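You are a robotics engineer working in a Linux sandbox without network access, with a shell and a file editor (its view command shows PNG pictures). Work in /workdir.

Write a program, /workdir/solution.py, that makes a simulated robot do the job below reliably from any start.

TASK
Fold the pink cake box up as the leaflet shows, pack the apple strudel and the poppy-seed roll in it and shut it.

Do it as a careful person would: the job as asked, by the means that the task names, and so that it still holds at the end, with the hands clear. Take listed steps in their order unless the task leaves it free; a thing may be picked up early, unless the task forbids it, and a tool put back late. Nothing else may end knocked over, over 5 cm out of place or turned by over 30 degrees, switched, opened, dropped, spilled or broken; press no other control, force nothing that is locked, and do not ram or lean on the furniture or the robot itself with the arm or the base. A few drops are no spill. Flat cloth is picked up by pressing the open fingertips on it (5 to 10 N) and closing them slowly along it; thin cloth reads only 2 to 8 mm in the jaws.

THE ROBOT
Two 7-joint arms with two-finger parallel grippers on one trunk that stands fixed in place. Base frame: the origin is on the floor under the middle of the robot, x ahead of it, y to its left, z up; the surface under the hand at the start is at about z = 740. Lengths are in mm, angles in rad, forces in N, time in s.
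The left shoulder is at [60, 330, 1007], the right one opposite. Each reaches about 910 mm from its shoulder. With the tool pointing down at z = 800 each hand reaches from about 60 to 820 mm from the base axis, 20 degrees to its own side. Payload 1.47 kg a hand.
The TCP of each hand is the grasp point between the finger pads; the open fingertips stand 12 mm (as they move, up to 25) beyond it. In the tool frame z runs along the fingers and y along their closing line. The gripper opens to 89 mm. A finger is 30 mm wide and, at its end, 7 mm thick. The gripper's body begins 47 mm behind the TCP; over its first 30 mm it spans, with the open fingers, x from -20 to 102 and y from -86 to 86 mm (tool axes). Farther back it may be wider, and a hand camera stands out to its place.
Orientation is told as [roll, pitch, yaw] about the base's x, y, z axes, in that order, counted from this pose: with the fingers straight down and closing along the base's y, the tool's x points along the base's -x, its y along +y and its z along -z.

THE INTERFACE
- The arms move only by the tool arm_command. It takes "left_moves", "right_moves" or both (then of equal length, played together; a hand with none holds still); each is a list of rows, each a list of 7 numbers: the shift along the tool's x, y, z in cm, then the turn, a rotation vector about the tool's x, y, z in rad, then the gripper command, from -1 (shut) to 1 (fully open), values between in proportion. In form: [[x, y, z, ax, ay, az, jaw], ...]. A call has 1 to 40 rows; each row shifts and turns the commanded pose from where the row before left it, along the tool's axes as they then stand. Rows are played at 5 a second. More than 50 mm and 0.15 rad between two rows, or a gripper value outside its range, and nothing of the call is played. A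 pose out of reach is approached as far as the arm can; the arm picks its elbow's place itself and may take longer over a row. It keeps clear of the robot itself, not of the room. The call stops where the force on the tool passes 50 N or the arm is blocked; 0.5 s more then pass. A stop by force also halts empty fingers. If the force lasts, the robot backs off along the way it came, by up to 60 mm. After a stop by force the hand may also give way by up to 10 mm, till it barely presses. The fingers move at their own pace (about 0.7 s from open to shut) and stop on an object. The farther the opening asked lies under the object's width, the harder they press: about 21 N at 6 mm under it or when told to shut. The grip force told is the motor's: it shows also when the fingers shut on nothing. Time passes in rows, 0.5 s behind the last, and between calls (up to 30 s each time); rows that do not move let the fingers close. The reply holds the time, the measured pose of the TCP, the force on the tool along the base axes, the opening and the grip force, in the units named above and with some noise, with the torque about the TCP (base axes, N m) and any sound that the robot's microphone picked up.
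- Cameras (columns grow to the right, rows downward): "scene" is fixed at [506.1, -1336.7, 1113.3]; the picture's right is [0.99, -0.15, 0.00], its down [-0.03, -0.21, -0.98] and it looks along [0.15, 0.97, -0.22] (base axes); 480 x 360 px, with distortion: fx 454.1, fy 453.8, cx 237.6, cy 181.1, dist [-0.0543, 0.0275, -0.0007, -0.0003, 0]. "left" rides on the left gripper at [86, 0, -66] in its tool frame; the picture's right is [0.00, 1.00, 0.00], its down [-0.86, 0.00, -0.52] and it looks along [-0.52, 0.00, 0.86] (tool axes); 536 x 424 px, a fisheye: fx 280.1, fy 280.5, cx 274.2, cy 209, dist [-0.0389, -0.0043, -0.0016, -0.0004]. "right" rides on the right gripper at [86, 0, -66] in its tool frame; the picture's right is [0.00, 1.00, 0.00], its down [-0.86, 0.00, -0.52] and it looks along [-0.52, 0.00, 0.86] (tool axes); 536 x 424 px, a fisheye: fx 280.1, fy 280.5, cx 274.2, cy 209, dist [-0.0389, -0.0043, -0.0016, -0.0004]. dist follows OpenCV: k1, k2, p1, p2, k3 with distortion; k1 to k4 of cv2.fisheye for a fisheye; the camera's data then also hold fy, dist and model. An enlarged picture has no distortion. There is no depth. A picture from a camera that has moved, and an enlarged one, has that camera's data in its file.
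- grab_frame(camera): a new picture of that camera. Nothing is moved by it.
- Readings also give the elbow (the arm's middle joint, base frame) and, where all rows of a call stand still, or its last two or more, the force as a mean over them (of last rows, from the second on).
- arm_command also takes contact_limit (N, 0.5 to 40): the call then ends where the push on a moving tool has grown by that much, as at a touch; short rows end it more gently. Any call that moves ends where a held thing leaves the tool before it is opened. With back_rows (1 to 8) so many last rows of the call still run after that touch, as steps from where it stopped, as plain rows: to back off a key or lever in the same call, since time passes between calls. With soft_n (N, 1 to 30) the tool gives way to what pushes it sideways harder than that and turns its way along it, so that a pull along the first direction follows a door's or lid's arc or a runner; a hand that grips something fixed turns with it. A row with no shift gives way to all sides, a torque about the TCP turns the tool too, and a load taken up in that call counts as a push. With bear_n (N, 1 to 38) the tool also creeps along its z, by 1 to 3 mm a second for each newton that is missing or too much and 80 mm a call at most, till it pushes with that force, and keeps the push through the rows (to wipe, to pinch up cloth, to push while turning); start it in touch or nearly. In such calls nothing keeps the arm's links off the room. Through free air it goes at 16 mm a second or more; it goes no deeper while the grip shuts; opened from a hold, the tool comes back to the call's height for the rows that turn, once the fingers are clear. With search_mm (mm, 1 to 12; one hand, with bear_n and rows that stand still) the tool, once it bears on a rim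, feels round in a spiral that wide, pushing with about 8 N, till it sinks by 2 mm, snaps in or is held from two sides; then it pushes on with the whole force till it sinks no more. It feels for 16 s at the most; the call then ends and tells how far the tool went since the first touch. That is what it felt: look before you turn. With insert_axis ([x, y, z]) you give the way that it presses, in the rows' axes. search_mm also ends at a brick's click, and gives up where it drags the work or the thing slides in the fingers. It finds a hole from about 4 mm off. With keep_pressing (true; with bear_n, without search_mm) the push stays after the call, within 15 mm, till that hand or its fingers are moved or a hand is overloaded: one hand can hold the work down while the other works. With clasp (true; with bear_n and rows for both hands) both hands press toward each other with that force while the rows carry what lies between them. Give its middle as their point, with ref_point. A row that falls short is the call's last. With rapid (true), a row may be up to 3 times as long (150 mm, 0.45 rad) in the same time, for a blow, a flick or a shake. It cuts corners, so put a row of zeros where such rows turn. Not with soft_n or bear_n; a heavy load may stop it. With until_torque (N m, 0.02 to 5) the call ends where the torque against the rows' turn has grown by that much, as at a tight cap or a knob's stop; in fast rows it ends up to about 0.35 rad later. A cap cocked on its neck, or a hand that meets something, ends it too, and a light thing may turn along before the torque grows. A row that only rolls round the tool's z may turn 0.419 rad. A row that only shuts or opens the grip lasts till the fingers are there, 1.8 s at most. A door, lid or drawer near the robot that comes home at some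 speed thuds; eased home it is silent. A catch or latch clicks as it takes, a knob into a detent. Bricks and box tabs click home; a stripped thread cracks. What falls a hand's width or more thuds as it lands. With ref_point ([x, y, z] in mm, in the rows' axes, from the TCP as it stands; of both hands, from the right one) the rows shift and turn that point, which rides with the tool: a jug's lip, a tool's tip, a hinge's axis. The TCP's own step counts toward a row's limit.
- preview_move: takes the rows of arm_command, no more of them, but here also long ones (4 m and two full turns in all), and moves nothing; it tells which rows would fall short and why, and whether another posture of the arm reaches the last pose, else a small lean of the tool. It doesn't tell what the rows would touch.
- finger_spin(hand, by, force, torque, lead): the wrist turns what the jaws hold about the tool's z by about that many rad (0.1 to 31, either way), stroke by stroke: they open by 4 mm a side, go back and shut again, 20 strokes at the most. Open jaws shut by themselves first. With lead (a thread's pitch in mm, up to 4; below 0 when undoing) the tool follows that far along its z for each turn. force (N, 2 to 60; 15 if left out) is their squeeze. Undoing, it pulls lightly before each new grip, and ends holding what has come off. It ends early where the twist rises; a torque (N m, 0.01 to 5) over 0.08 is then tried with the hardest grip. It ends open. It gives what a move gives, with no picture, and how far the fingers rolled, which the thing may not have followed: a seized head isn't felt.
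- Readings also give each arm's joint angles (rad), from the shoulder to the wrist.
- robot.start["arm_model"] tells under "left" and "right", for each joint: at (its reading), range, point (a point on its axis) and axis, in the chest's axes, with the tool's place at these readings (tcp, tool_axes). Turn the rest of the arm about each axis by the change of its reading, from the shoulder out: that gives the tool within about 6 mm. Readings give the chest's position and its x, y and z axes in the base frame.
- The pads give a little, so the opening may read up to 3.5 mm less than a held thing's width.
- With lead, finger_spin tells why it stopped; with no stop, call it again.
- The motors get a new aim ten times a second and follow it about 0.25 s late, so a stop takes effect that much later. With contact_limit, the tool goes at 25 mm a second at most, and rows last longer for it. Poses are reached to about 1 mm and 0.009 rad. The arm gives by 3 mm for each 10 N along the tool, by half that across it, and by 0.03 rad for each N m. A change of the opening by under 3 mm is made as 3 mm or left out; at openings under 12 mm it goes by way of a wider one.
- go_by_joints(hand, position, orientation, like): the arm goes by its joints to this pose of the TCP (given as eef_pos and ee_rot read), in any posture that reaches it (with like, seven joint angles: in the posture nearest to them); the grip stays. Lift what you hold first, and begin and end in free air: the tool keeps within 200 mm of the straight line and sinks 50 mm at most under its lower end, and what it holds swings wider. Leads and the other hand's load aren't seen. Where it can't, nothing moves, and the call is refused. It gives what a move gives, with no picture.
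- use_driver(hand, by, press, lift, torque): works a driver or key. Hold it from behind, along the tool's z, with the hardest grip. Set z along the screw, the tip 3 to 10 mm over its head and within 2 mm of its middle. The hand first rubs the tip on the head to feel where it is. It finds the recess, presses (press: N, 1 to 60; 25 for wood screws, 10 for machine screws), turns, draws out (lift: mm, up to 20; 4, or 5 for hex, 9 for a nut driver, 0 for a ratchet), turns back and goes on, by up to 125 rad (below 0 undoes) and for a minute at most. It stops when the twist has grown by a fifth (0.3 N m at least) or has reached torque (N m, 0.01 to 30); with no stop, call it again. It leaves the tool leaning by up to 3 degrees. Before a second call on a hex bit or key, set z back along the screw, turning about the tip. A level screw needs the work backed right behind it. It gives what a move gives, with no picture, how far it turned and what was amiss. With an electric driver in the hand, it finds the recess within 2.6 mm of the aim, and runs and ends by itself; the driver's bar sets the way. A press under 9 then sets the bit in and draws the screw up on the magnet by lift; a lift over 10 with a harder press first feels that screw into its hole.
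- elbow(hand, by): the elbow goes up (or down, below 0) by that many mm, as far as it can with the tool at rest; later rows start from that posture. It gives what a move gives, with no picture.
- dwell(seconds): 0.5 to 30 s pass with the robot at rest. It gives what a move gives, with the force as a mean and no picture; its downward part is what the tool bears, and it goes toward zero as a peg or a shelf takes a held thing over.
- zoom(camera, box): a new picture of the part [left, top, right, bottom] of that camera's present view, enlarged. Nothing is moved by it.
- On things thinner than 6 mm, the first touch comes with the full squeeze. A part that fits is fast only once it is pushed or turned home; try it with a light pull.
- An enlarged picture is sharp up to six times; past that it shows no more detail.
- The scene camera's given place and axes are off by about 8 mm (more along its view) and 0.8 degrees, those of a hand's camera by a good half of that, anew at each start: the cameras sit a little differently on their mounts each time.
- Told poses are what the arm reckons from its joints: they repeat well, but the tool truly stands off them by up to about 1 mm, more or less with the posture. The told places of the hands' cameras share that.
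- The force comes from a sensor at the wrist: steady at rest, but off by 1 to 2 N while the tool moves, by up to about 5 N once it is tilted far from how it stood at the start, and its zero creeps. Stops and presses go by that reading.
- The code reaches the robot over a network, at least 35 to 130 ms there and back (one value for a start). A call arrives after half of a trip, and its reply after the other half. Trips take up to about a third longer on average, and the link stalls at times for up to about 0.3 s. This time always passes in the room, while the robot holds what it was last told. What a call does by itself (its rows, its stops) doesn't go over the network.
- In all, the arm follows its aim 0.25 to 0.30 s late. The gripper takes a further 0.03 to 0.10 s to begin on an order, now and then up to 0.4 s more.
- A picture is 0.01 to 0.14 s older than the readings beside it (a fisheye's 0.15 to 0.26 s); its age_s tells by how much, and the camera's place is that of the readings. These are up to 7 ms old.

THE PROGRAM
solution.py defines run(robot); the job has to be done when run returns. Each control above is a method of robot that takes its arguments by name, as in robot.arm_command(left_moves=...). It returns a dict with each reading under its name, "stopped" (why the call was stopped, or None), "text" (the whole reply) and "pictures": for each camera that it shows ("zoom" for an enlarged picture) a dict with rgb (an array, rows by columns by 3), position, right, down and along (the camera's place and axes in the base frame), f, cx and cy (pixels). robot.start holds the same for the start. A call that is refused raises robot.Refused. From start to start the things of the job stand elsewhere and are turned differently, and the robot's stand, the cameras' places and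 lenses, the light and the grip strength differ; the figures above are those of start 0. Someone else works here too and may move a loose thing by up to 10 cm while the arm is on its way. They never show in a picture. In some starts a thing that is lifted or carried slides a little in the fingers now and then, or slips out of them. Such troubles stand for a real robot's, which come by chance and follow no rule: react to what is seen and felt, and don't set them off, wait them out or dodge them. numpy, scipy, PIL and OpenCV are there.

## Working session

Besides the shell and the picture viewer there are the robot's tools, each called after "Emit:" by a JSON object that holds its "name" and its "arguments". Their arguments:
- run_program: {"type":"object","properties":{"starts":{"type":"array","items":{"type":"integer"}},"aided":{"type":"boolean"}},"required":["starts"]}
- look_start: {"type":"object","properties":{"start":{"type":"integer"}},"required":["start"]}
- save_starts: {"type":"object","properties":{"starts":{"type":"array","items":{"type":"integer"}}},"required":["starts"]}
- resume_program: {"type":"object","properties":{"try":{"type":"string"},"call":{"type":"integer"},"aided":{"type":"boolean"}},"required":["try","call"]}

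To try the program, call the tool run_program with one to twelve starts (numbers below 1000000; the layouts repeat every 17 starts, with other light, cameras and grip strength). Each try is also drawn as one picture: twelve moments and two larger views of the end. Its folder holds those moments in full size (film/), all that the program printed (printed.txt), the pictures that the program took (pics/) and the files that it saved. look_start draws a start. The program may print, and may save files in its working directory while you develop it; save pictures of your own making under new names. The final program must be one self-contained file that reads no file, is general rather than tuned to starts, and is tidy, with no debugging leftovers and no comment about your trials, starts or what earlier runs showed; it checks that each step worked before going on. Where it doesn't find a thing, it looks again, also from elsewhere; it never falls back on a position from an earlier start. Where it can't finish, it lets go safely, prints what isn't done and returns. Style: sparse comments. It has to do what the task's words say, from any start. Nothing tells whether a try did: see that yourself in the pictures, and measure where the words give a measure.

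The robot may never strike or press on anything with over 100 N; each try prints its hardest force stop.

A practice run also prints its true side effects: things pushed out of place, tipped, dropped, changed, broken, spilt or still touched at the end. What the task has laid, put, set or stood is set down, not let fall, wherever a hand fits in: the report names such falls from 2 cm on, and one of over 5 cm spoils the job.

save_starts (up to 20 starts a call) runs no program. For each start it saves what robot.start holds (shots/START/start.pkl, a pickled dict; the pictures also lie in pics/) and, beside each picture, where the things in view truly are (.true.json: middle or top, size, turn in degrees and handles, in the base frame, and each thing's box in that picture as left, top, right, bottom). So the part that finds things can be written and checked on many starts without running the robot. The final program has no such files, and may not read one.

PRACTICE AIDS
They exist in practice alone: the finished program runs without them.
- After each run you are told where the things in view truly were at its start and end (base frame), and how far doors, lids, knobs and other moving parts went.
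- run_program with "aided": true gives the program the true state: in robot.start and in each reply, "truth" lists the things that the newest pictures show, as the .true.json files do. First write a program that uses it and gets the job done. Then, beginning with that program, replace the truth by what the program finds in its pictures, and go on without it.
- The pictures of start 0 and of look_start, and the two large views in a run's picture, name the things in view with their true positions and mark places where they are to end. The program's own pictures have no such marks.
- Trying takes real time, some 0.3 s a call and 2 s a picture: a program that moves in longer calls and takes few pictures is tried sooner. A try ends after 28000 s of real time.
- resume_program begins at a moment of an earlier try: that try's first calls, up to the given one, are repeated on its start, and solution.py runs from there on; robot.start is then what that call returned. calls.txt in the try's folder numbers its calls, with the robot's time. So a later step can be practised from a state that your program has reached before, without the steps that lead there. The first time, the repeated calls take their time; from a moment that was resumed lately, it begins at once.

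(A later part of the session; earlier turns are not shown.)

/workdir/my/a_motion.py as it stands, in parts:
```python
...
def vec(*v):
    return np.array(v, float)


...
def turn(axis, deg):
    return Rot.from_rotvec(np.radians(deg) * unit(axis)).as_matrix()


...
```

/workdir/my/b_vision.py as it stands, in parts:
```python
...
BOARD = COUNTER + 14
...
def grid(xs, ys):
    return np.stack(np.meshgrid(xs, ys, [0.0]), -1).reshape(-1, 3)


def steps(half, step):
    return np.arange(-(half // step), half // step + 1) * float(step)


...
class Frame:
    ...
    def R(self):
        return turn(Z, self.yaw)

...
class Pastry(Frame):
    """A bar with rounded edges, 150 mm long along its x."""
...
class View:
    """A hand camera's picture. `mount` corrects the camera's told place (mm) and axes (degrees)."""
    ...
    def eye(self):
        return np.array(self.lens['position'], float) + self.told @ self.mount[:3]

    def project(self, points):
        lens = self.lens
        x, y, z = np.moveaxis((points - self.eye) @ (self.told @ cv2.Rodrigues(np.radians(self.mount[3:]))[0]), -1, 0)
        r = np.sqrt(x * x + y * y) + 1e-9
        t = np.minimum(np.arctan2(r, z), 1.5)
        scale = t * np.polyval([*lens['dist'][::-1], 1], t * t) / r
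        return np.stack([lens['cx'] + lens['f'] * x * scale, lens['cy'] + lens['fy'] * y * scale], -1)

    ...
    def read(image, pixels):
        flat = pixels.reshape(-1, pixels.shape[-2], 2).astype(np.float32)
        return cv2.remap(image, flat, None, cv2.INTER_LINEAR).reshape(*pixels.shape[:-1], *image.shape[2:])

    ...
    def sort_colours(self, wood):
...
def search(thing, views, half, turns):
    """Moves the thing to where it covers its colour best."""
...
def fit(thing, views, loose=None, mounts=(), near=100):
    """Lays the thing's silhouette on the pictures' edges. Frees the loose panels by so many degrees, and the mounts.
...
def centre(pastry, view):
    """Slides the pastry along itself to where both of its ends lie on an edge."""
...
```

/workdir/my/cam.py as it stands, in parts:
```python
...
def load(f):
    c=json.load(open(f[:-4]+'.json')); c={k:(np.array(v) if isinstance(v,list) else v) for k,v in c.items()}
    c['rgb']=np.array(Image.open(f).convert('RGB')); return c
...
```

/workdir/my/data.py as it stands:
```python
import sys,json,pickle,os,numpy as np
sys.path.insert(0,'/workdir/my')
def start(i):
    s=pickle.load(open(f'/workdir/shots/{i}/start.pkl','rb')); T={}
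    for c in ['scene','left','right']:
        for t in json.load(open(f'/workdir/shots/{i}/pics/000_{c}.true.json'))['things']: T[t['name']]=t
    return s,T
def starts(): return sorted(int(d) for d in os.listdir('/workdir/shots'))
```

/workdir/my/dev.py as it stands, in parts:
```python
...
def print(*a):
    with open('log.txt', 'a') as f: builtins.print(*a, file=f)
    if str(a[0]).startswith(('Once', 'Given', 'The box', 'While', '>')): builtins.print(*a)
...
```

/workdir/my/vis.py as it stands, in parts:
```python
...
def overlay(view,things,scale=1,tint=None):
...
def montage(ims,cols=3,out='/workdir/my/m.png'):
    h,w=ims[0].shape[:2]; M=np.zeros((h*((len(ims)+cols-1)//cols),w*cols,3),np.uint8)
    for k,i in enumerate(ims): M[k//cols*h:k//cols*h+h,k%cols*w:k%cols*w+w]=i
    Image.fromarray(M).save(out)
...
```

```bash
cd /workdir; ls runs/078_start49 runs/078_start49/pics | head -120 | tr '\n' ' '; cat my/vis.py; cat my/t8.py; cat my/state.py; cat my/sum.sh
```

```text
runs/078_start49: calls.txt film film.png pics printed.txt solution.py  runs/078_start49/pics: 000_left.json 000_left.png 000_right.json 000_right.png 000_scene.json 000_scene.png 005_left.json 005_left.png 010_right.json 010_right.png 015_left.json 015_left.png 020_right.json 020_right.png 024_right.json 024_right.png 028_right.json 028_right.png 032_right.json 032_right.png 045_right.json 045_right.png 058_right.json 058_right.png 063_left.json 063_left.png 067_left.json 067_left.png 071_left.json 071_left.png 076_right.json 076_right.png 089_right.json 089_right.png 106_right.json 106_right.png 115_right.json 115_right.png 130_right.json 130_right.png 139_right.json 139_right.png 154_right.json 154_right.png 164_left.json 164_left.png 179_right.json 179_right.png 190_left.json 190_left.png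 213_right.json 213_right.png 224_right.json 224_right.png 235_right.json 235_right.png 246_left.json 246_left.png 259_right.json 259_right.png 268_right.json 268_right.png 281_right.json 281_right.png 289_right.json 289_right.png 302_right.json 302_right.png 311_right.json 311_right.png 326_right.json 326_right.png 329_right.json 329_right.png 335_left.json 335_left.png 338_left.json 338_left.png 341_left.json 341_left.png 344_left.json 344_left.png 347_left.json 347_left.png 350_left.json 350_left.png 353_left.json 353_left.png 356_left.json 356_left.png 361_right.json 361_right.png 365_left.json 365_left.png 368_left.json 368_left.png 371_left.json 371_left.png 374_left.json 374_left.png 377_left.json 377_left.png 380_left.json 380_left.png 383_left.json 383_left.png 388_right.json 388_right.png 392_left.json 392_left.png 395_left.json import sys,time
sys.path.insert(0,'/workdir/my')
exec(open('/workdir/my/a_motion.py').read()+open('/workdir/my/b_vision.py').read())
from data import *
from PIL import Image
np.set_printoptions(precision=1, suppress=True, linewidth=200)
def overlay(view,things,scale=1,tint=None):
    im=view.lens['rgb'].copy()
    if tint is not None: im=np.repeat((np.clip(tint,0,1)*255).astype(np.uint8)[...,None],3,2); im[view.known<0.5]=(0,0,120)
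    im=cv2.resize(im,None,fx=scale,fy=scale,interpolation=cv2.INTER_CUBIC)
    for th in things:
        for sheet,R,t in view.faces(th):
            cv2.polylines(im,[np.round(((view.project(sheet.loop@R.T+t)+0.5)*scale-0.5)*16).astype(np.int32)],True,(0,255,255),1,cv2.LINE_AA,4)
        f,n,e,_=view.edges(th,4)
        for p in e: cv2.circle(im,tuple(np.round((p+0.5)*scale-0.5).astype(int)),1,(0,255,0),-1)
    return im
def montage(ims,cols=3,out='/workdir/my/m.png'):
    h,w=ims[0].shape[:2]; M=np.zeros((h*((len(ims)+cols-1)//cols),w*cols,3),np.uint8)
    for k,i in enumerate(ims): M[k//cols*h:k//cols*h+h,k%cols*w:k%cols*w+w]=i
    Image.fromarray(M).save(out)
wrap=lambda a,p=360:(a+p/2)%p-p/2
import pickle,glob
NAMES = {n: n.replace('near', 'right').replace('far', 'left').replace('wing', 'lid wing').replace('flap', 'lid flap') for n in Box.PANELS}
def true_box(T):
    b = T['pink cake box']; box = Box(*b['centre'][:2], (b['yaw'] + 360) % 360 - 180)
    for n, m in NAMES.items():
        if m in T and 'now' in T[m]: box.angles[n] = T[m]['now'] if abs(T[m]['now']) > 0.3 else 0.0
    return box
def rec(run,n):
    d=pickle.load(open(glob.glob(f'/workdir/runs/{run}*')[0]+f'/v{n:03d}.pkl','rb'))
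    v=View(d['picture'],d['mount']); v.sort_colours(d['wood'])
    b=Box(*d['box'][0][:2],d['box'][1]); b.angles=d['box'][2]
    d['P']={n:Pastry(n,o[0],o[1],y,o[2]) for n,o,y in d['pastries']}
    return v,b,d
from vis import *
import os
for run in ['065_start14','070_start4','070_start6','071_start6','072_start4','072_start1','072_start5']:
    N=len(glob.glob(f'/workdir/runs/{run}/v*.pkl')); prev=None; k=0
    for n in range(1,N+1):
        d=pickle.load(open(f'/workdir/runs/{run}/v{n:03d}.pkl','rb'))
        if 'pack' not in d['who'] or d['hand']!='left': continue
        v,b,d=rec(run,n)
        cand=[p for p in d['P'].values()]
        p=min(cand,key=lambda p:np.linalg.norm(v.project((p.origin+15*Z)[None,None])[0,0]-(274,230)))
        t=d['truth'].get(p.name)
        if t is None: continue
        err=lambda:(np.array(t['centre'])-p.origin-15*Z)@p.R
        if p.origin[2]>790:
            xs,pink=lengthwise(v,p,v.pink,1)
            print(run,n,p.name[:5],'HAND true',err(),'meas',xs[np.argmax(pink>0.65)],round(p.local(v.eye)[0]),np.round(pink[::5],1)); continue
        if 'find' in d['who']:
            search(p,[v],(115,115),steps(89,12)); p.origin=vec(*p.origin[:2],t['centre'][2]-15); e0=err(); fit(p,[v]); e1=err(); centre(p,v); e2=err(); r=fit(p,[v],near=3)
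        else:
            p.origin=p.origin+p.way(9,2); e0=e1=err(); centre(p,v); e2=err(); r=fit(p,[v],near=2.5)
        print(run,n,p.name[:5],d['who'][-5:],e0[:2],e1[:2],e2[:2],err()[:2],f'{r[0]:.2f}')
# usage: state.py RUN NAME|time  -> prints STATE = ... (and the call to stderr)
import sys,glob,base64,os
d=glob.glob(f'/workdir/runs/{sys.argv[1]}*')[0]
try:
    t=float(sys.argv[2]); f=min(glob.glob(d+'/t0*.state')+glob.glob(d+'/t1*.state'),key=lambda f:abs(float(os.path.basename(f)[1:-6])-t)); t=float(os.path.basename(f)[1:-6])
    print(f,[l for l in open(d+'/calls.txt') if 'grab' in l and abs(float(l.split()[1])-t)<0.3],file=sys.stderr)
except ValueError: f=f'{d}/{sys.argv[2]}.state'
print(f"import base64; STATE = base64.b64decode({base64.b64encode(open(f,'rb').read())!r})")
#!/bin/bash
# short view of a run's log
for d in /workdir/runs/$1*; do echo "== $d"; grep -E "Once more|STOP|SOUND|Given up|folded, packed|While|Traceback|Error|  !|${2:-zzzz}" $d/log.txt | grep -v "changed by as much" | cut -c1-${3:-170}; done
```

View /workdir/runs/078_start49/film.png

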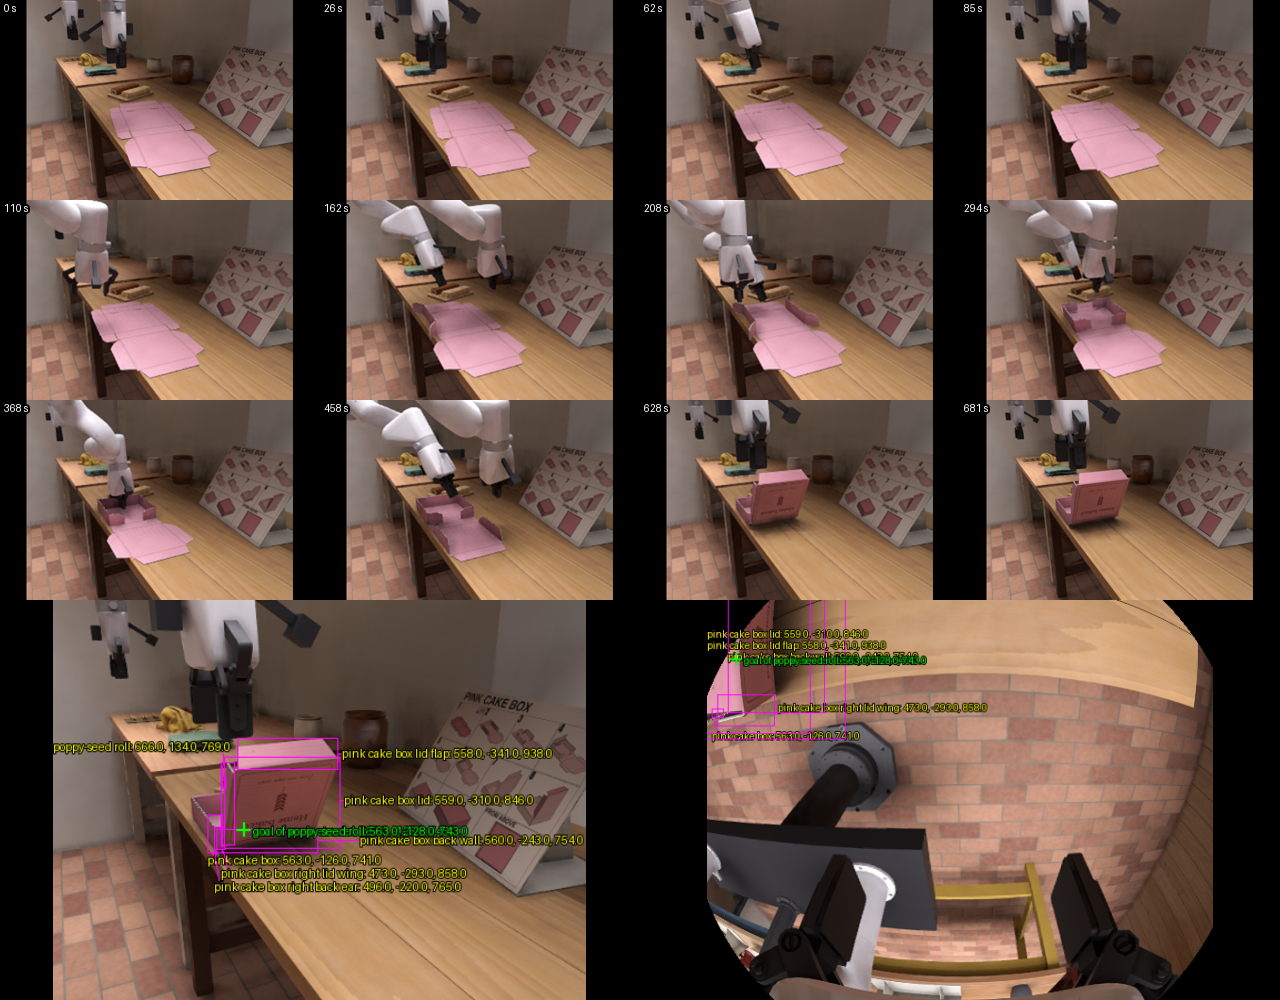

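```bash
cd /workdir; cat my/data.py; cat >> my/vis.py <<'EOF'
import json
def pic(run,name):
    d=glob.glob(f'/workdir/runs/{run}*')[0]+'/pics/'+name
    j=json.load(open(d+'.json')); j['rgb']=np.array(Image.open(d+'.png').convert('RGB')); return j
EOF
cat runs/078_start49/pics/335_left.json; cat > my/t9.py <<'EOF'
from vis import *
run='078_start49'
wood=View(pic(run,'005_left'),np.zeros(6)).wood(); print(wood)
ims=[]
for n in ('005','335','338'):
    v=View(pic(run,n+'_left'),np.zeros(6)); v.sort_colours(wood)
    p=Pastry('apple strudel',690,60,0,BOARD)
    s=search(p,[v],(115,115),steps(89,12)); print(n,s,p.origin,p.yaw)
    r=fit(p,[v]); print(r,p.origin,p.yaw); centre(p,v); r=fit(p,[v],near=3); print(r,p.origin,p.yaw)
    ims+=[overlay(v,[p]),overlay(v,[],tint=v.cream),overlay(v,[],tint=v.bright/2+0.25)]
montage(ims)
EOF
cd my; python3 t9.py
```

```text
import sys,json,pickle,os,numpy as np
sys.path.insert(0,'/workdir/my')
def start(i):
    s=pickle.load(open(f'/workdir/shots/{i}/start.pkl','rb')); T={}
    for c in ['scene','left','right']:
        for t in json.load(open(f'/workdir/shots/{i}/pics/000_{c}.true.json'))['things']: T[t['name']]=t
    return s,T
def starts(): return sorted(int(d) for d in os.listdir('/workdir/shots'))
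{"position": [390.2, 283.0, 1055.0], "right": [0.0035, -1.0, 0.0003], "down": [-0.9604, -0.0033, 0.2787], "along": [-0.2787, -0.0013, -0.9604], "f": 280.1, "cx": 274.2, "cy": 209.0, "fy": 280.5, "dist": [-0.0389, -0.0043, -0.0016, -0.0004], "model": "fisheye", "age_s": 0.189}[146.7 118.6  91.8]
005 0.25258065178732764 [694.  46. 754.] 20.0
(np.float64(0.6810344827586207), np.float64(2.718520924571162)) [698.1  49.3 754. ] 18.80836744110444
(np.float64(0.6833333333333333), np.float64(2.220484021028596)) [698.1  49.3 754. ] 18.775315166892458
335 0.0 [690.  60. 754.] 0.0
(np.float64(0.0), np.float64(183.33333333333334)) [690.  60. 754.] 0.0
(np.float64(0.03333333333333333), np.float64(5.220123066965557)) [663.9  60.  754. ] -0.002856146463286806
338 0.035881733998529335 [676.  42. 754.] 20.0
(np.float64(0.5), np.float64(26.05320292667623)) [700.3  50.1 754. ] 17.993130276026065
(np.float64(0.5666666666666667), np.float64(4.1348803630968245)) [699.4  49.8 754. ] 17.98542134763664
```

View /workdir/my/m.png

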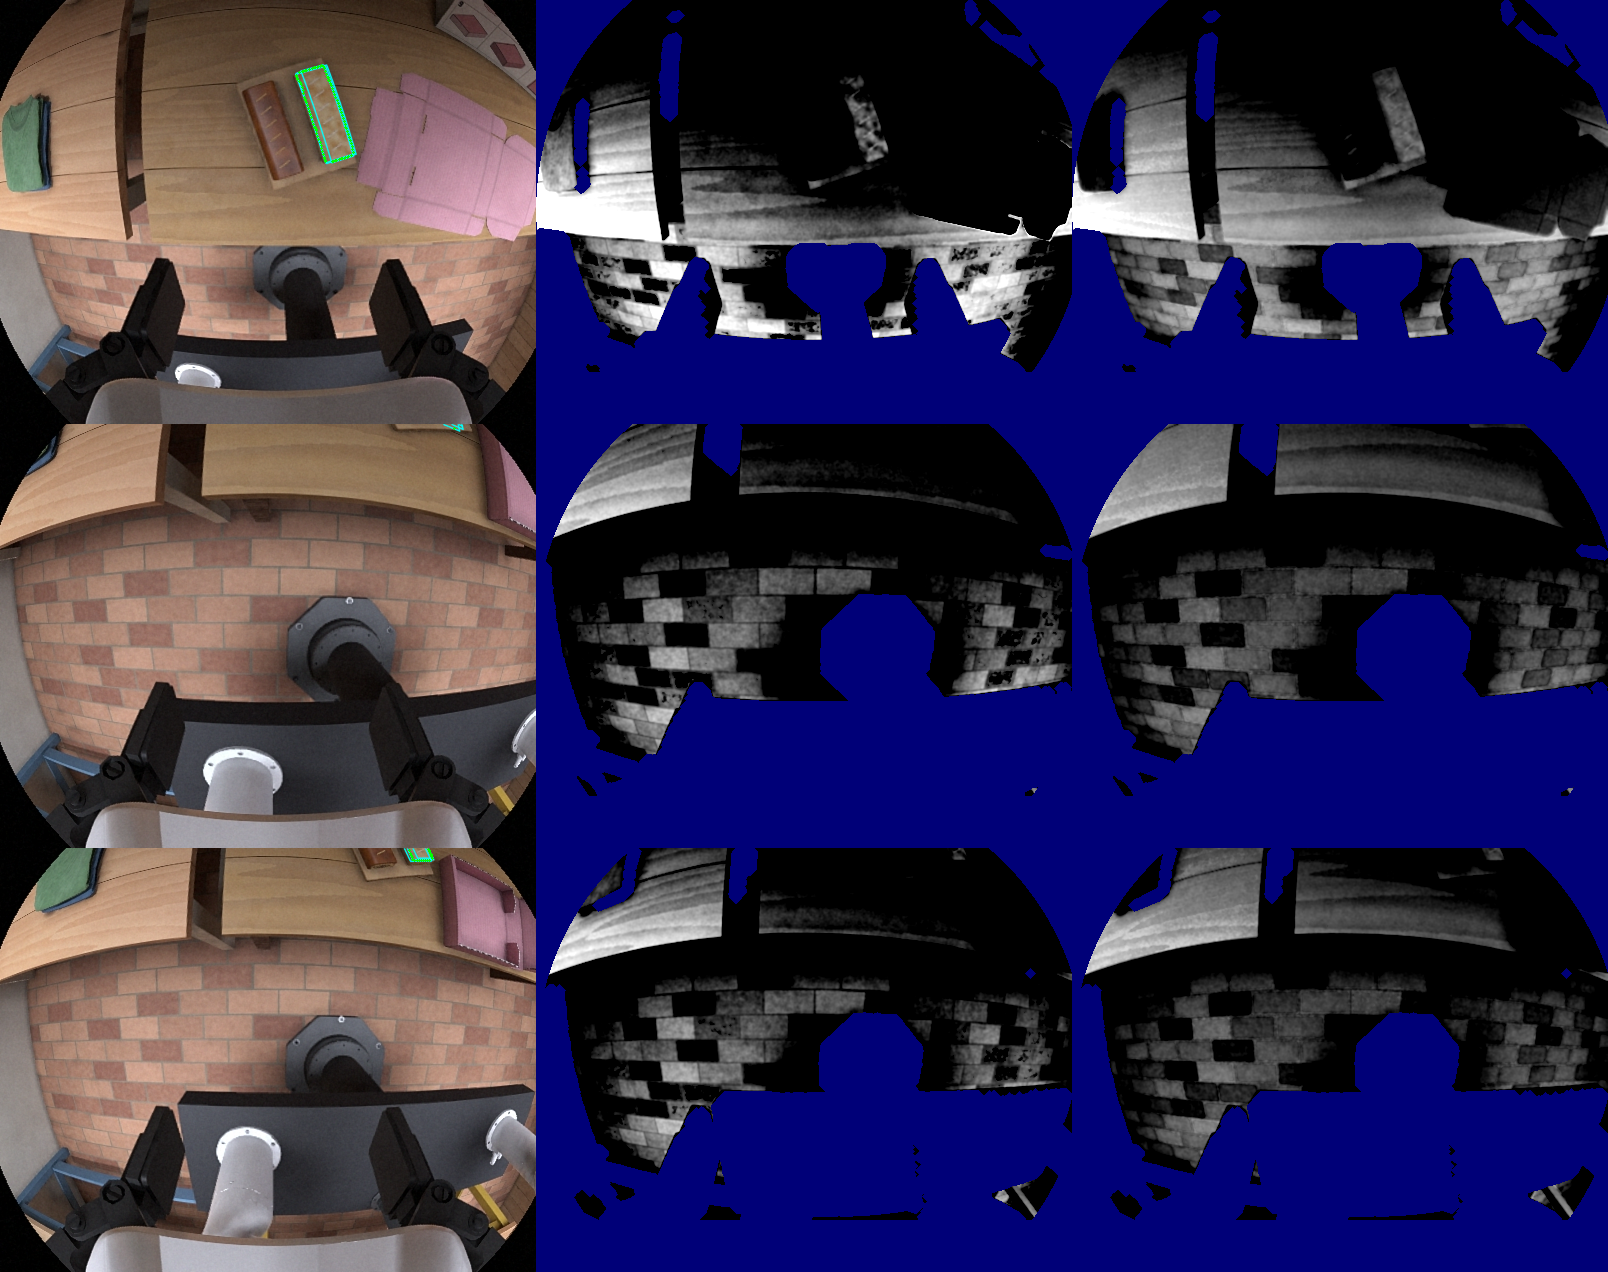

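Emit:
{"name": "save_starts", "arguments": {"starts": [100,101,102,103,104,105,106,107,108,109,110,111,112,113,114,115,116,117,118,119]}}

```text
shots/100: start.pkl, pics/000_scene.true.json, pics/000_right.true.json, pics/000_left.true.json
shots/101: start.pkl, pics/000_scene.true.json, pics/000_right.true.json, pics/000_left.true.json
shots/102: start.pkl, pics/000_scene.true.json, pics/000_right.true.json, pics/000_left.true.json
shots/103: start.pkl, pics/000_scene.true.json, pics/000_right.true.json, pics/000_left.true.json
shots/104: start.pkl, pics/000_scene.true.json, pics/000_right.true.json, pics/000_left.true.json
shots/105: start.pkl, pics/000_scene.true.json, pics/000_right.true.json, pics/000_left.true.json
shots/106: start.pkl, pics/000_scene.true.json, pics/000_right.true.json, pics/000_left.true.json
shots/107: start.pkl, pics/000_scene.true.json, pics/000_right.true.json, pics/000_left.true.json
shots/108: start.pkl, pics/000_scene.true.json, pics/000_right.true.json, pics/000_left.true.json
shots/109: start.pkl, pics/000_scene.true.json, pics/000_right.true.json, pics/000_left.true.json
shots/110: start.pkl, pics/000_scene.true.json, pics/000_right.true.json, pics/000_left.true.json
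shots/111: start.pkl, pics/000_scene.true.json, pics/000_right.true.json, pics/000_left.true.json
shots/112: start.pkl, pics/000_scene.true.json, pics/000_right.true.json, pics/000_left.true.json
shots/113: start.pkl, pics/000_scene.true.json, pics/000_right.true.json, pics/000_left.true.json
shots/114: start.pkl, pics/000_scene.true.json, pics/000_right.true.json, pics/000_left.true.json
shots/115: start.pkl, pics/000_scene.true.json, pics/000_right.true.json, pics/000_left.true.json
shots/116: start.pkl, pics/000_scene.true.json, pics/000_right.true.json, pics/000_left.true.json
shots/117: start.pkl, pics/000_scene.true.json, pics/000_right.true.json, pics/000_left.true.json
shots/118: start.pkl, pics/000_scene.true.json, pics/000_right.true.json, pics/000_left.true.json
shots/119: start.pkl, pics/000_scene.true.json, pics/000_right.true.json, pics/000_left.true.json
```

Emit:
{"name": "save_starts", "arguments": {"starts": [120,121,122,123,124,125,126,127,128,129,130,131,132,133,134,135,136,137,138,139]}}

```text
shots/120: start.pkl, pics/000_scene.true.json, pics/000_right.true.json, pics/000_left.true.json
shots/121: start.pkl, pics/000_scene.true.json, pics/000_right.true.json, pics/000_left.true.json
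shots/122: start.pkl, pics/000_scene.true.json, pics/000_right.true.json, pics/000_left.true.json
shots/123: start.pkl, pics/000_scene.true.json, pics/000_right.true.json, pics/000_left.true.json
shots/124: start.pkl, pics/000_scene.true.json, pics/000_right.true.json, pics/000_left.true.json
shots/125: start.pkl, pics/000_scene.true.json, pics/000_right.true.json, pics/000_left.true.json
shots/126: start.pkl, pics/000_scene.true.json, pics/000_right.true.json, pics/000_left.true.json
shots/127: start.pkl, pics/000_scene.true.json, pics/000_right.true.json, pics/000_left.true.json
shots/128: start.pkl, pics/000_scene.true.json, pics/000_right.true.json, pics/000_left.true.json
shots/129: start.pkl, pics/000_scene.true.json, pics/000_right.true.json, pics/000_left.true.json
shots/130: start.pkl, pics/000_scene.true.json, pics/000_right.true.json, pics/000_left.true.json
shots/131: start.pkl, pics/000_scene.true.json, pics/000_right.true.json, pics/000_left.true.json
shots/132: start.pkl, pics/000_scene.true.json, pics/000_right.true.json, pics/000_left.true.json
shots/133: start.pkl, pics/000_scene.true.json, pics/000_right.true.json, pics/000_left.true.json
shots/134: start.pkl, pics/000_scene.true.json, pics/000_right.true.json, pics/000_left.true.json
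shots/135: start.pkl, pics/000_scene.true.json, pics/000_right.true.json, pics/000_left.true.json
shots/136: start.pkl, pics/000_scene.true.json, pics/000_right.true.json, pics/000_left.true.json
shots/137: start.pkl, pics/000_scene.true.json, pics/000_right.true.json, pics/000_left.true.json
shots/138: start.pkl, pics/000_scene.true.json, pics/000_right.true.json, pics/000_left.true.json
shots/139: start.pkl, pics/000_scene.true.json, pics/000_right.true.json, pics/000_left.true.json
```

Emit:
{"name": "save_starts", "arguments": {"starts": [140,141,142,143,144,145,146,147,148,149,150,151,152,153,154,155,156,157,158,159]}}

```text
shots/140: start.pkl, pics/000_scene.true.json, pics/000_right.true.json, pics/000_left.true.json
shots/141: start.pkl, pics/000_scene.true.json, pics/000_right.true.json, pics/000_left.true.json
shots/142: start.pkl, pics/000_scene.true.json, pics/000_right.true.json, pics/000_left.true.json
shots/143: start.pkl, pics/000_scene.true.json, pics/000_right.true.json, pics/000_left.true.json
shots/144: start.pkl, pics/000_scene.true.json, pics/000_right.true.json, pics/000_left.true.json
shots/145: start.pkl, pics/000_scene.true.json, pics/000_right.true.json, pics/000_left.true.json
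shots/146: start.pkl, pics/000_scene.true.json, pics/000_right.true.json, pics/000_left.true.json
shots/147: start.pkl, pics/000_scene.true.json, pics/000_right.true.json, pics/000_left.true.json
shots/148: start.pkl, pics/000_scene.true.json, pics/000_right.true.json, pics/000_left.true.json
shots/149: start.pkl, pics/000_scene.true.json, pics/000_right.true.json, pics/000_left.true.json
shots/150: start.pkl, pics/000_scene.true.json, pics/000_right.true.json, pics/000_left.true.json
shots/151: start.pkl, pics/000_scene.true.json, pics/000_right.true.json, pics/000_left.true.json
shots/152: start.pkl, pics/000_scene.true.json, pics/000_right.true.json, pics/000_left.true.json
shots/153: start.pkl, pics/000_scene.true.json, pics/000_right.true.json, pics/000_left.true.json
shots/154: start.pkl, pics/000_scene.true.json, pics/000_right.true.json, pics/000_left.true.json
shots/155: start.pkl, pics/000_scene.true.json, pics/000_right.true.json, pics/000_left.true.json
shots/156: start.pkl, pics/000_scene.true.json, pics/000_right.true.json, pics/000_left.true.json
shots/157: start.pkl, pics/000_scene.true.json, pics/000_right.true.json, pics/000_left.true.json
shots/158: start.pkl, pics/000_scene.true.json, pics/000_right.true.json, pics/000_left.true.json
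shots/159: start.pkl, pics/000_scene.true.json, pics/000_right.true.json, pics/000_left.true.json
```

```bash
cd /workdir; ls shots | tr '\n' ' '; for d in runs/0[5-7]*; do n=$(ls $d/v*.pkl 2>/dev/null | wc -l); [ $n -gt 0 ] && echo -n "$d:$n "; done; nproc; df -h /workdir | tail -1
```

```text
0 1 10 100 101 102 103 104 105 106 107 108 109 11 110 111 112 113 114 115 116 117 118 119 12 120 121 122 123 124 125 126 127 128 129 13 130 131 132 133 134 135 136 137 138 139 14 140 141 142 143 144 145 146 147 148 149 15 150 151 152 153 154 155 156 157 158 159 16 2 3 4 5 6 7 8 9 runs/051_start0:20 runs/052_start0:28 runs/055_start0:40 runs/055_start15:36 runs/056_start15:6 runs/057_start0:13 runs/057_start6:18 runs/060_start0:21 runs/061_start0:40 runs/061_start6:40 runs/062_start0:56 runs/063_start0:1 runs/064_start0:6 runs/065_start14:48 runs/065_start6:33 runs/066_start14:1 runs/067_start14:1 runs/068_start6:10 runs/069_start6:1 runs/070_start4:60 runs/070_start6:51 runs/071_start6:15 runs/072_start1:49 runs/072_start3:38 runs/072_start4:65 runs/072_start5:52 runs/074_start3:2 runs/075_start3:3 runs/076_start3:3 runs/077_start10:48 runs/077_start11:51 runs/077_start12:51 runs/077_start13:51 runs/077_start16:47 runs/077_start2:48 runs/077_start7:51 runs/077_start9:48 2
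/dev/vda        252G  3.3G   78G   5% /
```

```bash
cd /workdir/my; cat > ds.py <<'EOF'
from vis import *
def dataset():
    D=[]
    for i in starts():
        s,T=start(i)
        if 'apple strudel' not in T or 'poppy-seed roll' not in T: continue
        v=View(s['pictures']['left'],np.zeros(6))
        try: v.sort_colours(v.wood())
        except Exception as e: print(i,e); continue
        D.append((f's{i}',v,T,'start'))
    for run in sorted(glob.glob('/workdir/runs/0[5-9]*')):
        for f in sorted(glob.glob(run+'/v*.pkl')):
            d=pickle.load(open(f,'rb'))
            if d['hand']!='left' or not ('survey' in d['who'] or 'find' in d['who']): continue
            if 'apple strudel' not in d['truth'] or 'poppy-seed roll' not in d['truth']: continue
            v=View(d['picture'],d['mount']); v.sort_colours(d['wood'])
            D.append((os.path.basename(run)+'/'+f[-7:-4],v,d['truth'],'survey' if 'survey' in d['who'] else 'find'))
    return D
def true_pastry(T,name):
    t=T[name]; return Pastry(name,*t['centre'][:2],t['yaw']+90,t['centre'][2]-15)
def visible(v,p):
    pts=p.origin+(grid((-80,0,80),(-30,0,30))+25*Z)@p.R.T
    return v.read(v.clear,v.project(pts)).mean()>0.99
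EOF
cat > t10.py <<'EOF'
from ds import *
D=dataset(); print(len(D))
rows=[]
for name,v,T,kind in D:
    p=true_pastry(T,'apple strudel')
    if not visible(v,p): continue
    g=lambda xs,ys,z: np.log(v.read(v.rgb,v.project(p.origin+(grid(xs,ys)+z*Z)@p.R.T)).mean(0))
    ins=g(steps(64,8),(-15,-7,0,7,15),26)
    sides=[g(steps(64,8),(y,),12) for y in(-41,41)]+[g((x,),(-15,0,15),12) for x in (-88,88)]
    rows.append((name,kind,p.origin[2],[ins[0]-s[0] for s in sides],[ins[1]-s[1] for s in sides],[ins[2]-s[2] for s in sides]))
np.set_printoptions(precision=2)
for ch in (3,4,5):
    a=np.array([r[ch] for r in rows if r[2]>750]); print('RGB'[ch-3],len(a),'min-side pct',np.percentile(a.min(1),[0,5,25,50,95]),'mean pct',np.percentile(a.mean(1),[0,5,25,50,95]))
ims=[]
sel=sorted([r for r in rows if r[2]>750],key=lambda r:min(r[3]))[:24]
for r in sel:
    name,v,T,kind=next(d for d in D if d[0]==r[0]); p=true_pastry(T,'apple strudel')
    pts=p.origin+(grid(steps(120,1),steps(120,1))+20*Z)@p.R.T
    im=v.read(v.lens['rgb'],v.project(pts.reshape(241,241,3))).copy()
    cv2.putText(im,f'{name} {min(r[3]):.2f}',(2,14),0,0.45,(255,255,0)); ims.append(im)
montage(ims,6)
EOF
time python3 t10.py
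```

```text
201
R 137 min-side pct [-0.09 -0.01  0.1   0.18  0.3 ] mean pct [0.12 0.24 0.29 0.34 0.43]
G 137 min-side pct [-0.11 -0.01  0.13  0.22  0.37] mean pct [0.19 0.31 0.35 0.4  0.52]
B 137 min-side pct [-0.17 -0.02  0.13  0.22  0.39] mean pct [0.21 0.31 0.39 0.42 0.56]
real	0m26.846s
user	0m17.119s
sys	0m4.490s
```

View /workdir/my/m.png

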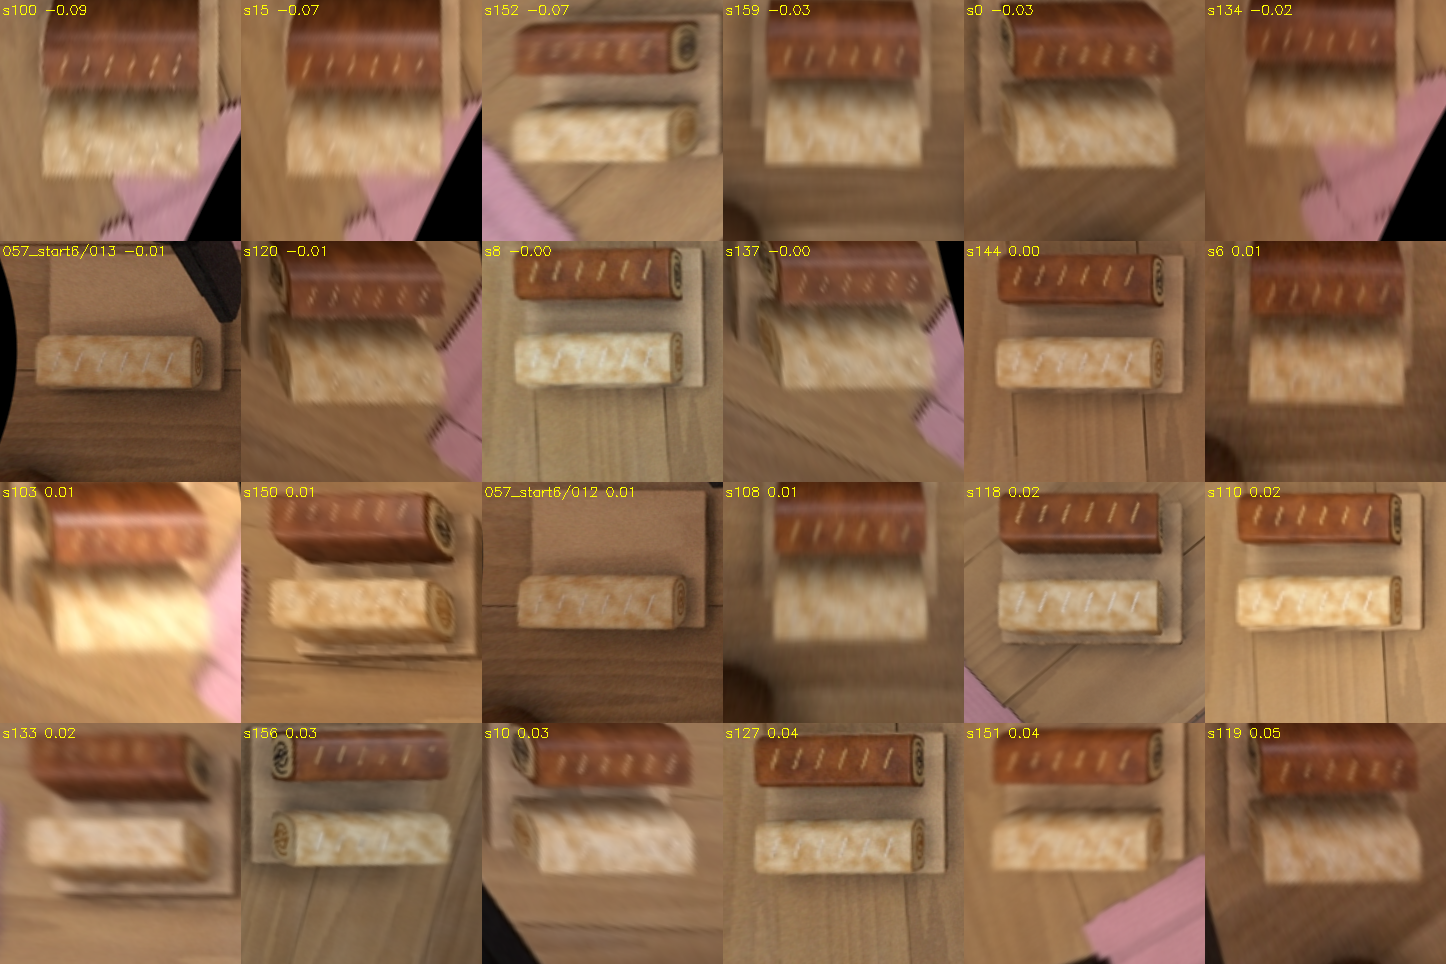

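```bash
cd /workdir/my; cat > t11.py <<'EOF'
from ds import *
D=dataset()
wood=View(pic('078_start49','005_left'),np.zeros(6)).wood()
for run,T in (('078_start49',{'apple strudel':dict(centre=[695,54,769],yaw=110),'poppy-seed roll':dict(centre=[667,133,769],yaw=110)}),
              ('078_start23',{'apple strudel':dict(centre=[830,161,769],yaw=180),'poppy-seed roll':dict(centre=[746,161,769],yaw=180)})):
    v=View(pic(run,'005_left'),np.zeros(6)); v.sort_colours(v.wood()); D.append((run,v,T,'survey'))
groups=[grid(xs,(-14,0,14))+27*Z for xs in (range(-64,0,16),range(16,65,16))]+[grid(steps(64,16),(y,))+14*Z for y in(-41,41)]+[grid((x,),(-15,0,15))+14*Z for x in (-91,91)]
pts=np.vstack(groups); W=np.zeros((len(pts),6)); k=0
for i,g in enumerate(groups): W[k:k+len(g),i]=1/len(g); k+=len(g)
def maps(v):
    R,G,B=np.moveaxis(v.rgb/np.median(v.rgb[v.woody>0],axis=0),-1,0)
    return np.log(G)
out=[]
for name,v,T,kind in D:
    p=true_pastry(T,'apple strudel')
    if not visible(v,p): continue
    if kind=='start' and np.degrees(np.arctan2(np.linalg.norm((p.origin-v.eye)[:2]),v.eye[2]-p.origin[2]))>48: continue
    lg=np.log(v.rgb[...,1]).astype(np.float32)
    Rr,Gg,Bb=np.moveaxis(v.rgb/np.median(v.rgb[v.woody>0],axis=0),-1,0).astype(np.float32)
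    pen=np.clip(np.maximum(Bb/Gg-1.33,Rr/Gg-1.05)/0.15,0,1).astype(np.float32)
    pink=np.clip((v.pink-0.5)*3,0,1).astype(np.float32)
    shifts=vec(640,100,BOARD)+grid(steps(250,7),steps(330,7))
    shifts=shifts[shifts[:,0]>470]
    res={}
    for yaw in steps(89,8):
        px=v.project(shifts[:,None]+pts@turn(Z,yaw).T)
        L=v.read(lg,px)@W; P=v.read(pen,px)@W; K=v.read(v.known,px).mean(1); Pk=v.read(pink,px)@W
        ins=L[:,:2].min(1); insm=L[:,:2].mean(1); pin=P[:,:2].mean(1)
        c=insm[:,None]-L[:,2:]; c2=np.sort(c+0.4*Pk[:,2:],1); c1=np.sort(ins[:,None]-L[:,2:]+0.4*Pk[:,2:],1)
        S={'mean':np.clip(c,-1,0.4).mean(1),'two':c2[:,:2].mean(1),'min':c2[:,0],'clipmean':np.clip(c2,-1,0.3).mean(1),'two1':c1[:,:2].mean(1),'three':np.clip(c1[:,:3],-1,0.4).mean(1)}
        near=(np.linalg.norm((shifts-p.origin)[:,:2],axis=1)<45)&(abs(wrap(yaw-p.yaw,180))<30)
        for k,s in S.items():
            s=s-pin*0.6-(1-K)
            r=res.setdefault(k,[-9,-9]); r[0]=max(r[0],s[near].max(initial=-9)); r[1]=max(r[1],s[~near].max())
    out.append((name,kind,p.origin[2],res))
pickle.dump(out,open('t11.pkl','wb'))
np.set_printoptions(precision=2)
for k in out[0][3]:
    a=np.array([o[3][k] for o in out]); print(k,len(a),'true',np.percentile(a[:,0],[0,2,10,50]),'false',np.percentile(a[:,1],[50,90,98,100]),'margin',np.percentile(a[:,0]-a[:,1],[0,2,10,50]),[out[i][0] for i in np.argsort(a[:,0]-a[:,1])[:4]])
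for o in out[-2:]: print(o)
EOF
time python3 t11.py
```

```text
mean 150 true [0.2  0.34 0.36 0.4 ] false [0.3  0.34 0.36 0.4 ] margin [-0.03  0.    0.04  0.09] ['077_start2/001', 's8', '071_start6/007', '057_start6/017']
two 150 true [0.13 0.29 0.34 0.44] false [0.32 0.62 0.75 0.86] margin [-0.54 -0.25 -0.09  0.17] ['077_start12/037', '056_start15/001', '072_start4/039', '077_start7/037']
min 150 true [0.12 0.21 0.28 0.41] false [0.25 0.51 0.63 0.73] margin [-0.14 -0.01  0.03  0.18] ['s8', '077_start16/033', '072_start1/041', 's112']
clipmean 150 true [0.19 0.28 0.29 0.3 ] false [0.26 0.29 0.3  0.3 ] margin [-0.01  0.    0.01  0.04] ['077_start2/001', '057_start6/017', '071_start6/007', '071_start6/004']
two1 150 true [0.09 0.26 0.32 0.43] false [0.29 0.56 0.66 0.83] margin [-0.51 -0.19 -0.07  0.19] ['077_start12/037', '056_start15/001', '077_start7/037', '077_start2/034']
three 150 true [0.13 0.3  0.34 0.4 ] false [0.27 0.33 0.36 0.4 ] margin [-0.05 -0.    0.04  0.11] ['077_start2/001', 's8', '077_start2/034', '071_start6/007']
('078_start49', 'survey', np.float64(754.0), {'mean': [np.float64(0.391577927933799), np.float64(0.2576767408754683)], 'two': [np.float64(0.3893369346418192), np.float64(0.2989829163157703)], 'min': [np.float64(0.38143843283048984), np.float64(0.21783978193998338)], 'clipmean': [np.float64(0.3), np.float64(0.22709955308172486)], 'two1': [np.float64(0.37473300194325176), np.float64(0.2484358461366754)], 'three': [np.float64(0.38262335841328937), np.float64(0.23748262110683638)]})
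('078_start23', 'survey', np.float64(754.0), {'mean': [np.float64(0.3910653909047453), np.float64(0.2876476955768234)], 'two': [np.float64(0.38213078180949056), np.float64(0.35816456964239524)], 'min': [np.float64(0.37292265892028986), np.float64(0.1829135173310842)], 'clipmean': [np.float64(0.3), np.float64(0.23611943141764224)], 'two1': [np.float64(0.38077557086944713), np.float64(0.32760729313207093)], 'three': [np.float64(0.38718371391296474), np.float64(0.19376686703655205)]})
real	1m49.106s
user	3m0.588s
sys	0m2.781s
```

```bash
cd /workdir/my; cat > t12.py <<'EOF'
from ds import *
D=dataset()
ims=[]
def tex(v):
    h=np.log(v.rgb[...,0]/v.rgb[...,2])
    b=cv2.GaussianBlur(h,(0,0),1.5)-cv2.GaussianBlur(h,(0,0),5)
    gx,gy=np.gradient(b); f=lambda a:cv2.GaussianBlur(a,(0,0),5)
    a,bb,c=f(gx*gx),f(gx*gy),f(gy*gy)
    return np.sqrt(np.maximum((a+c)/2-np.hypot((a-c)/2,bb),0))
for nm in ('077_start2/001','071_start6/007','057_start6/017','077_start12/037','s8','077_start16/033'):
    name,v,T,kind=next(d for d in D if d[0]==nm)
    ims+=[v.lens['rgb'],np.repeat((np.clip(tex(v)/0.012,0,1)*255).astype(np.uint8)[...,None],3,2)]
montage([cv2.resize(i,None,fx=0.75,fy=0.75,interpolation=cv2.INTER_AREA) for i in ims],4)
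EOF
python3 t12.py
```

```text
(no output)
```

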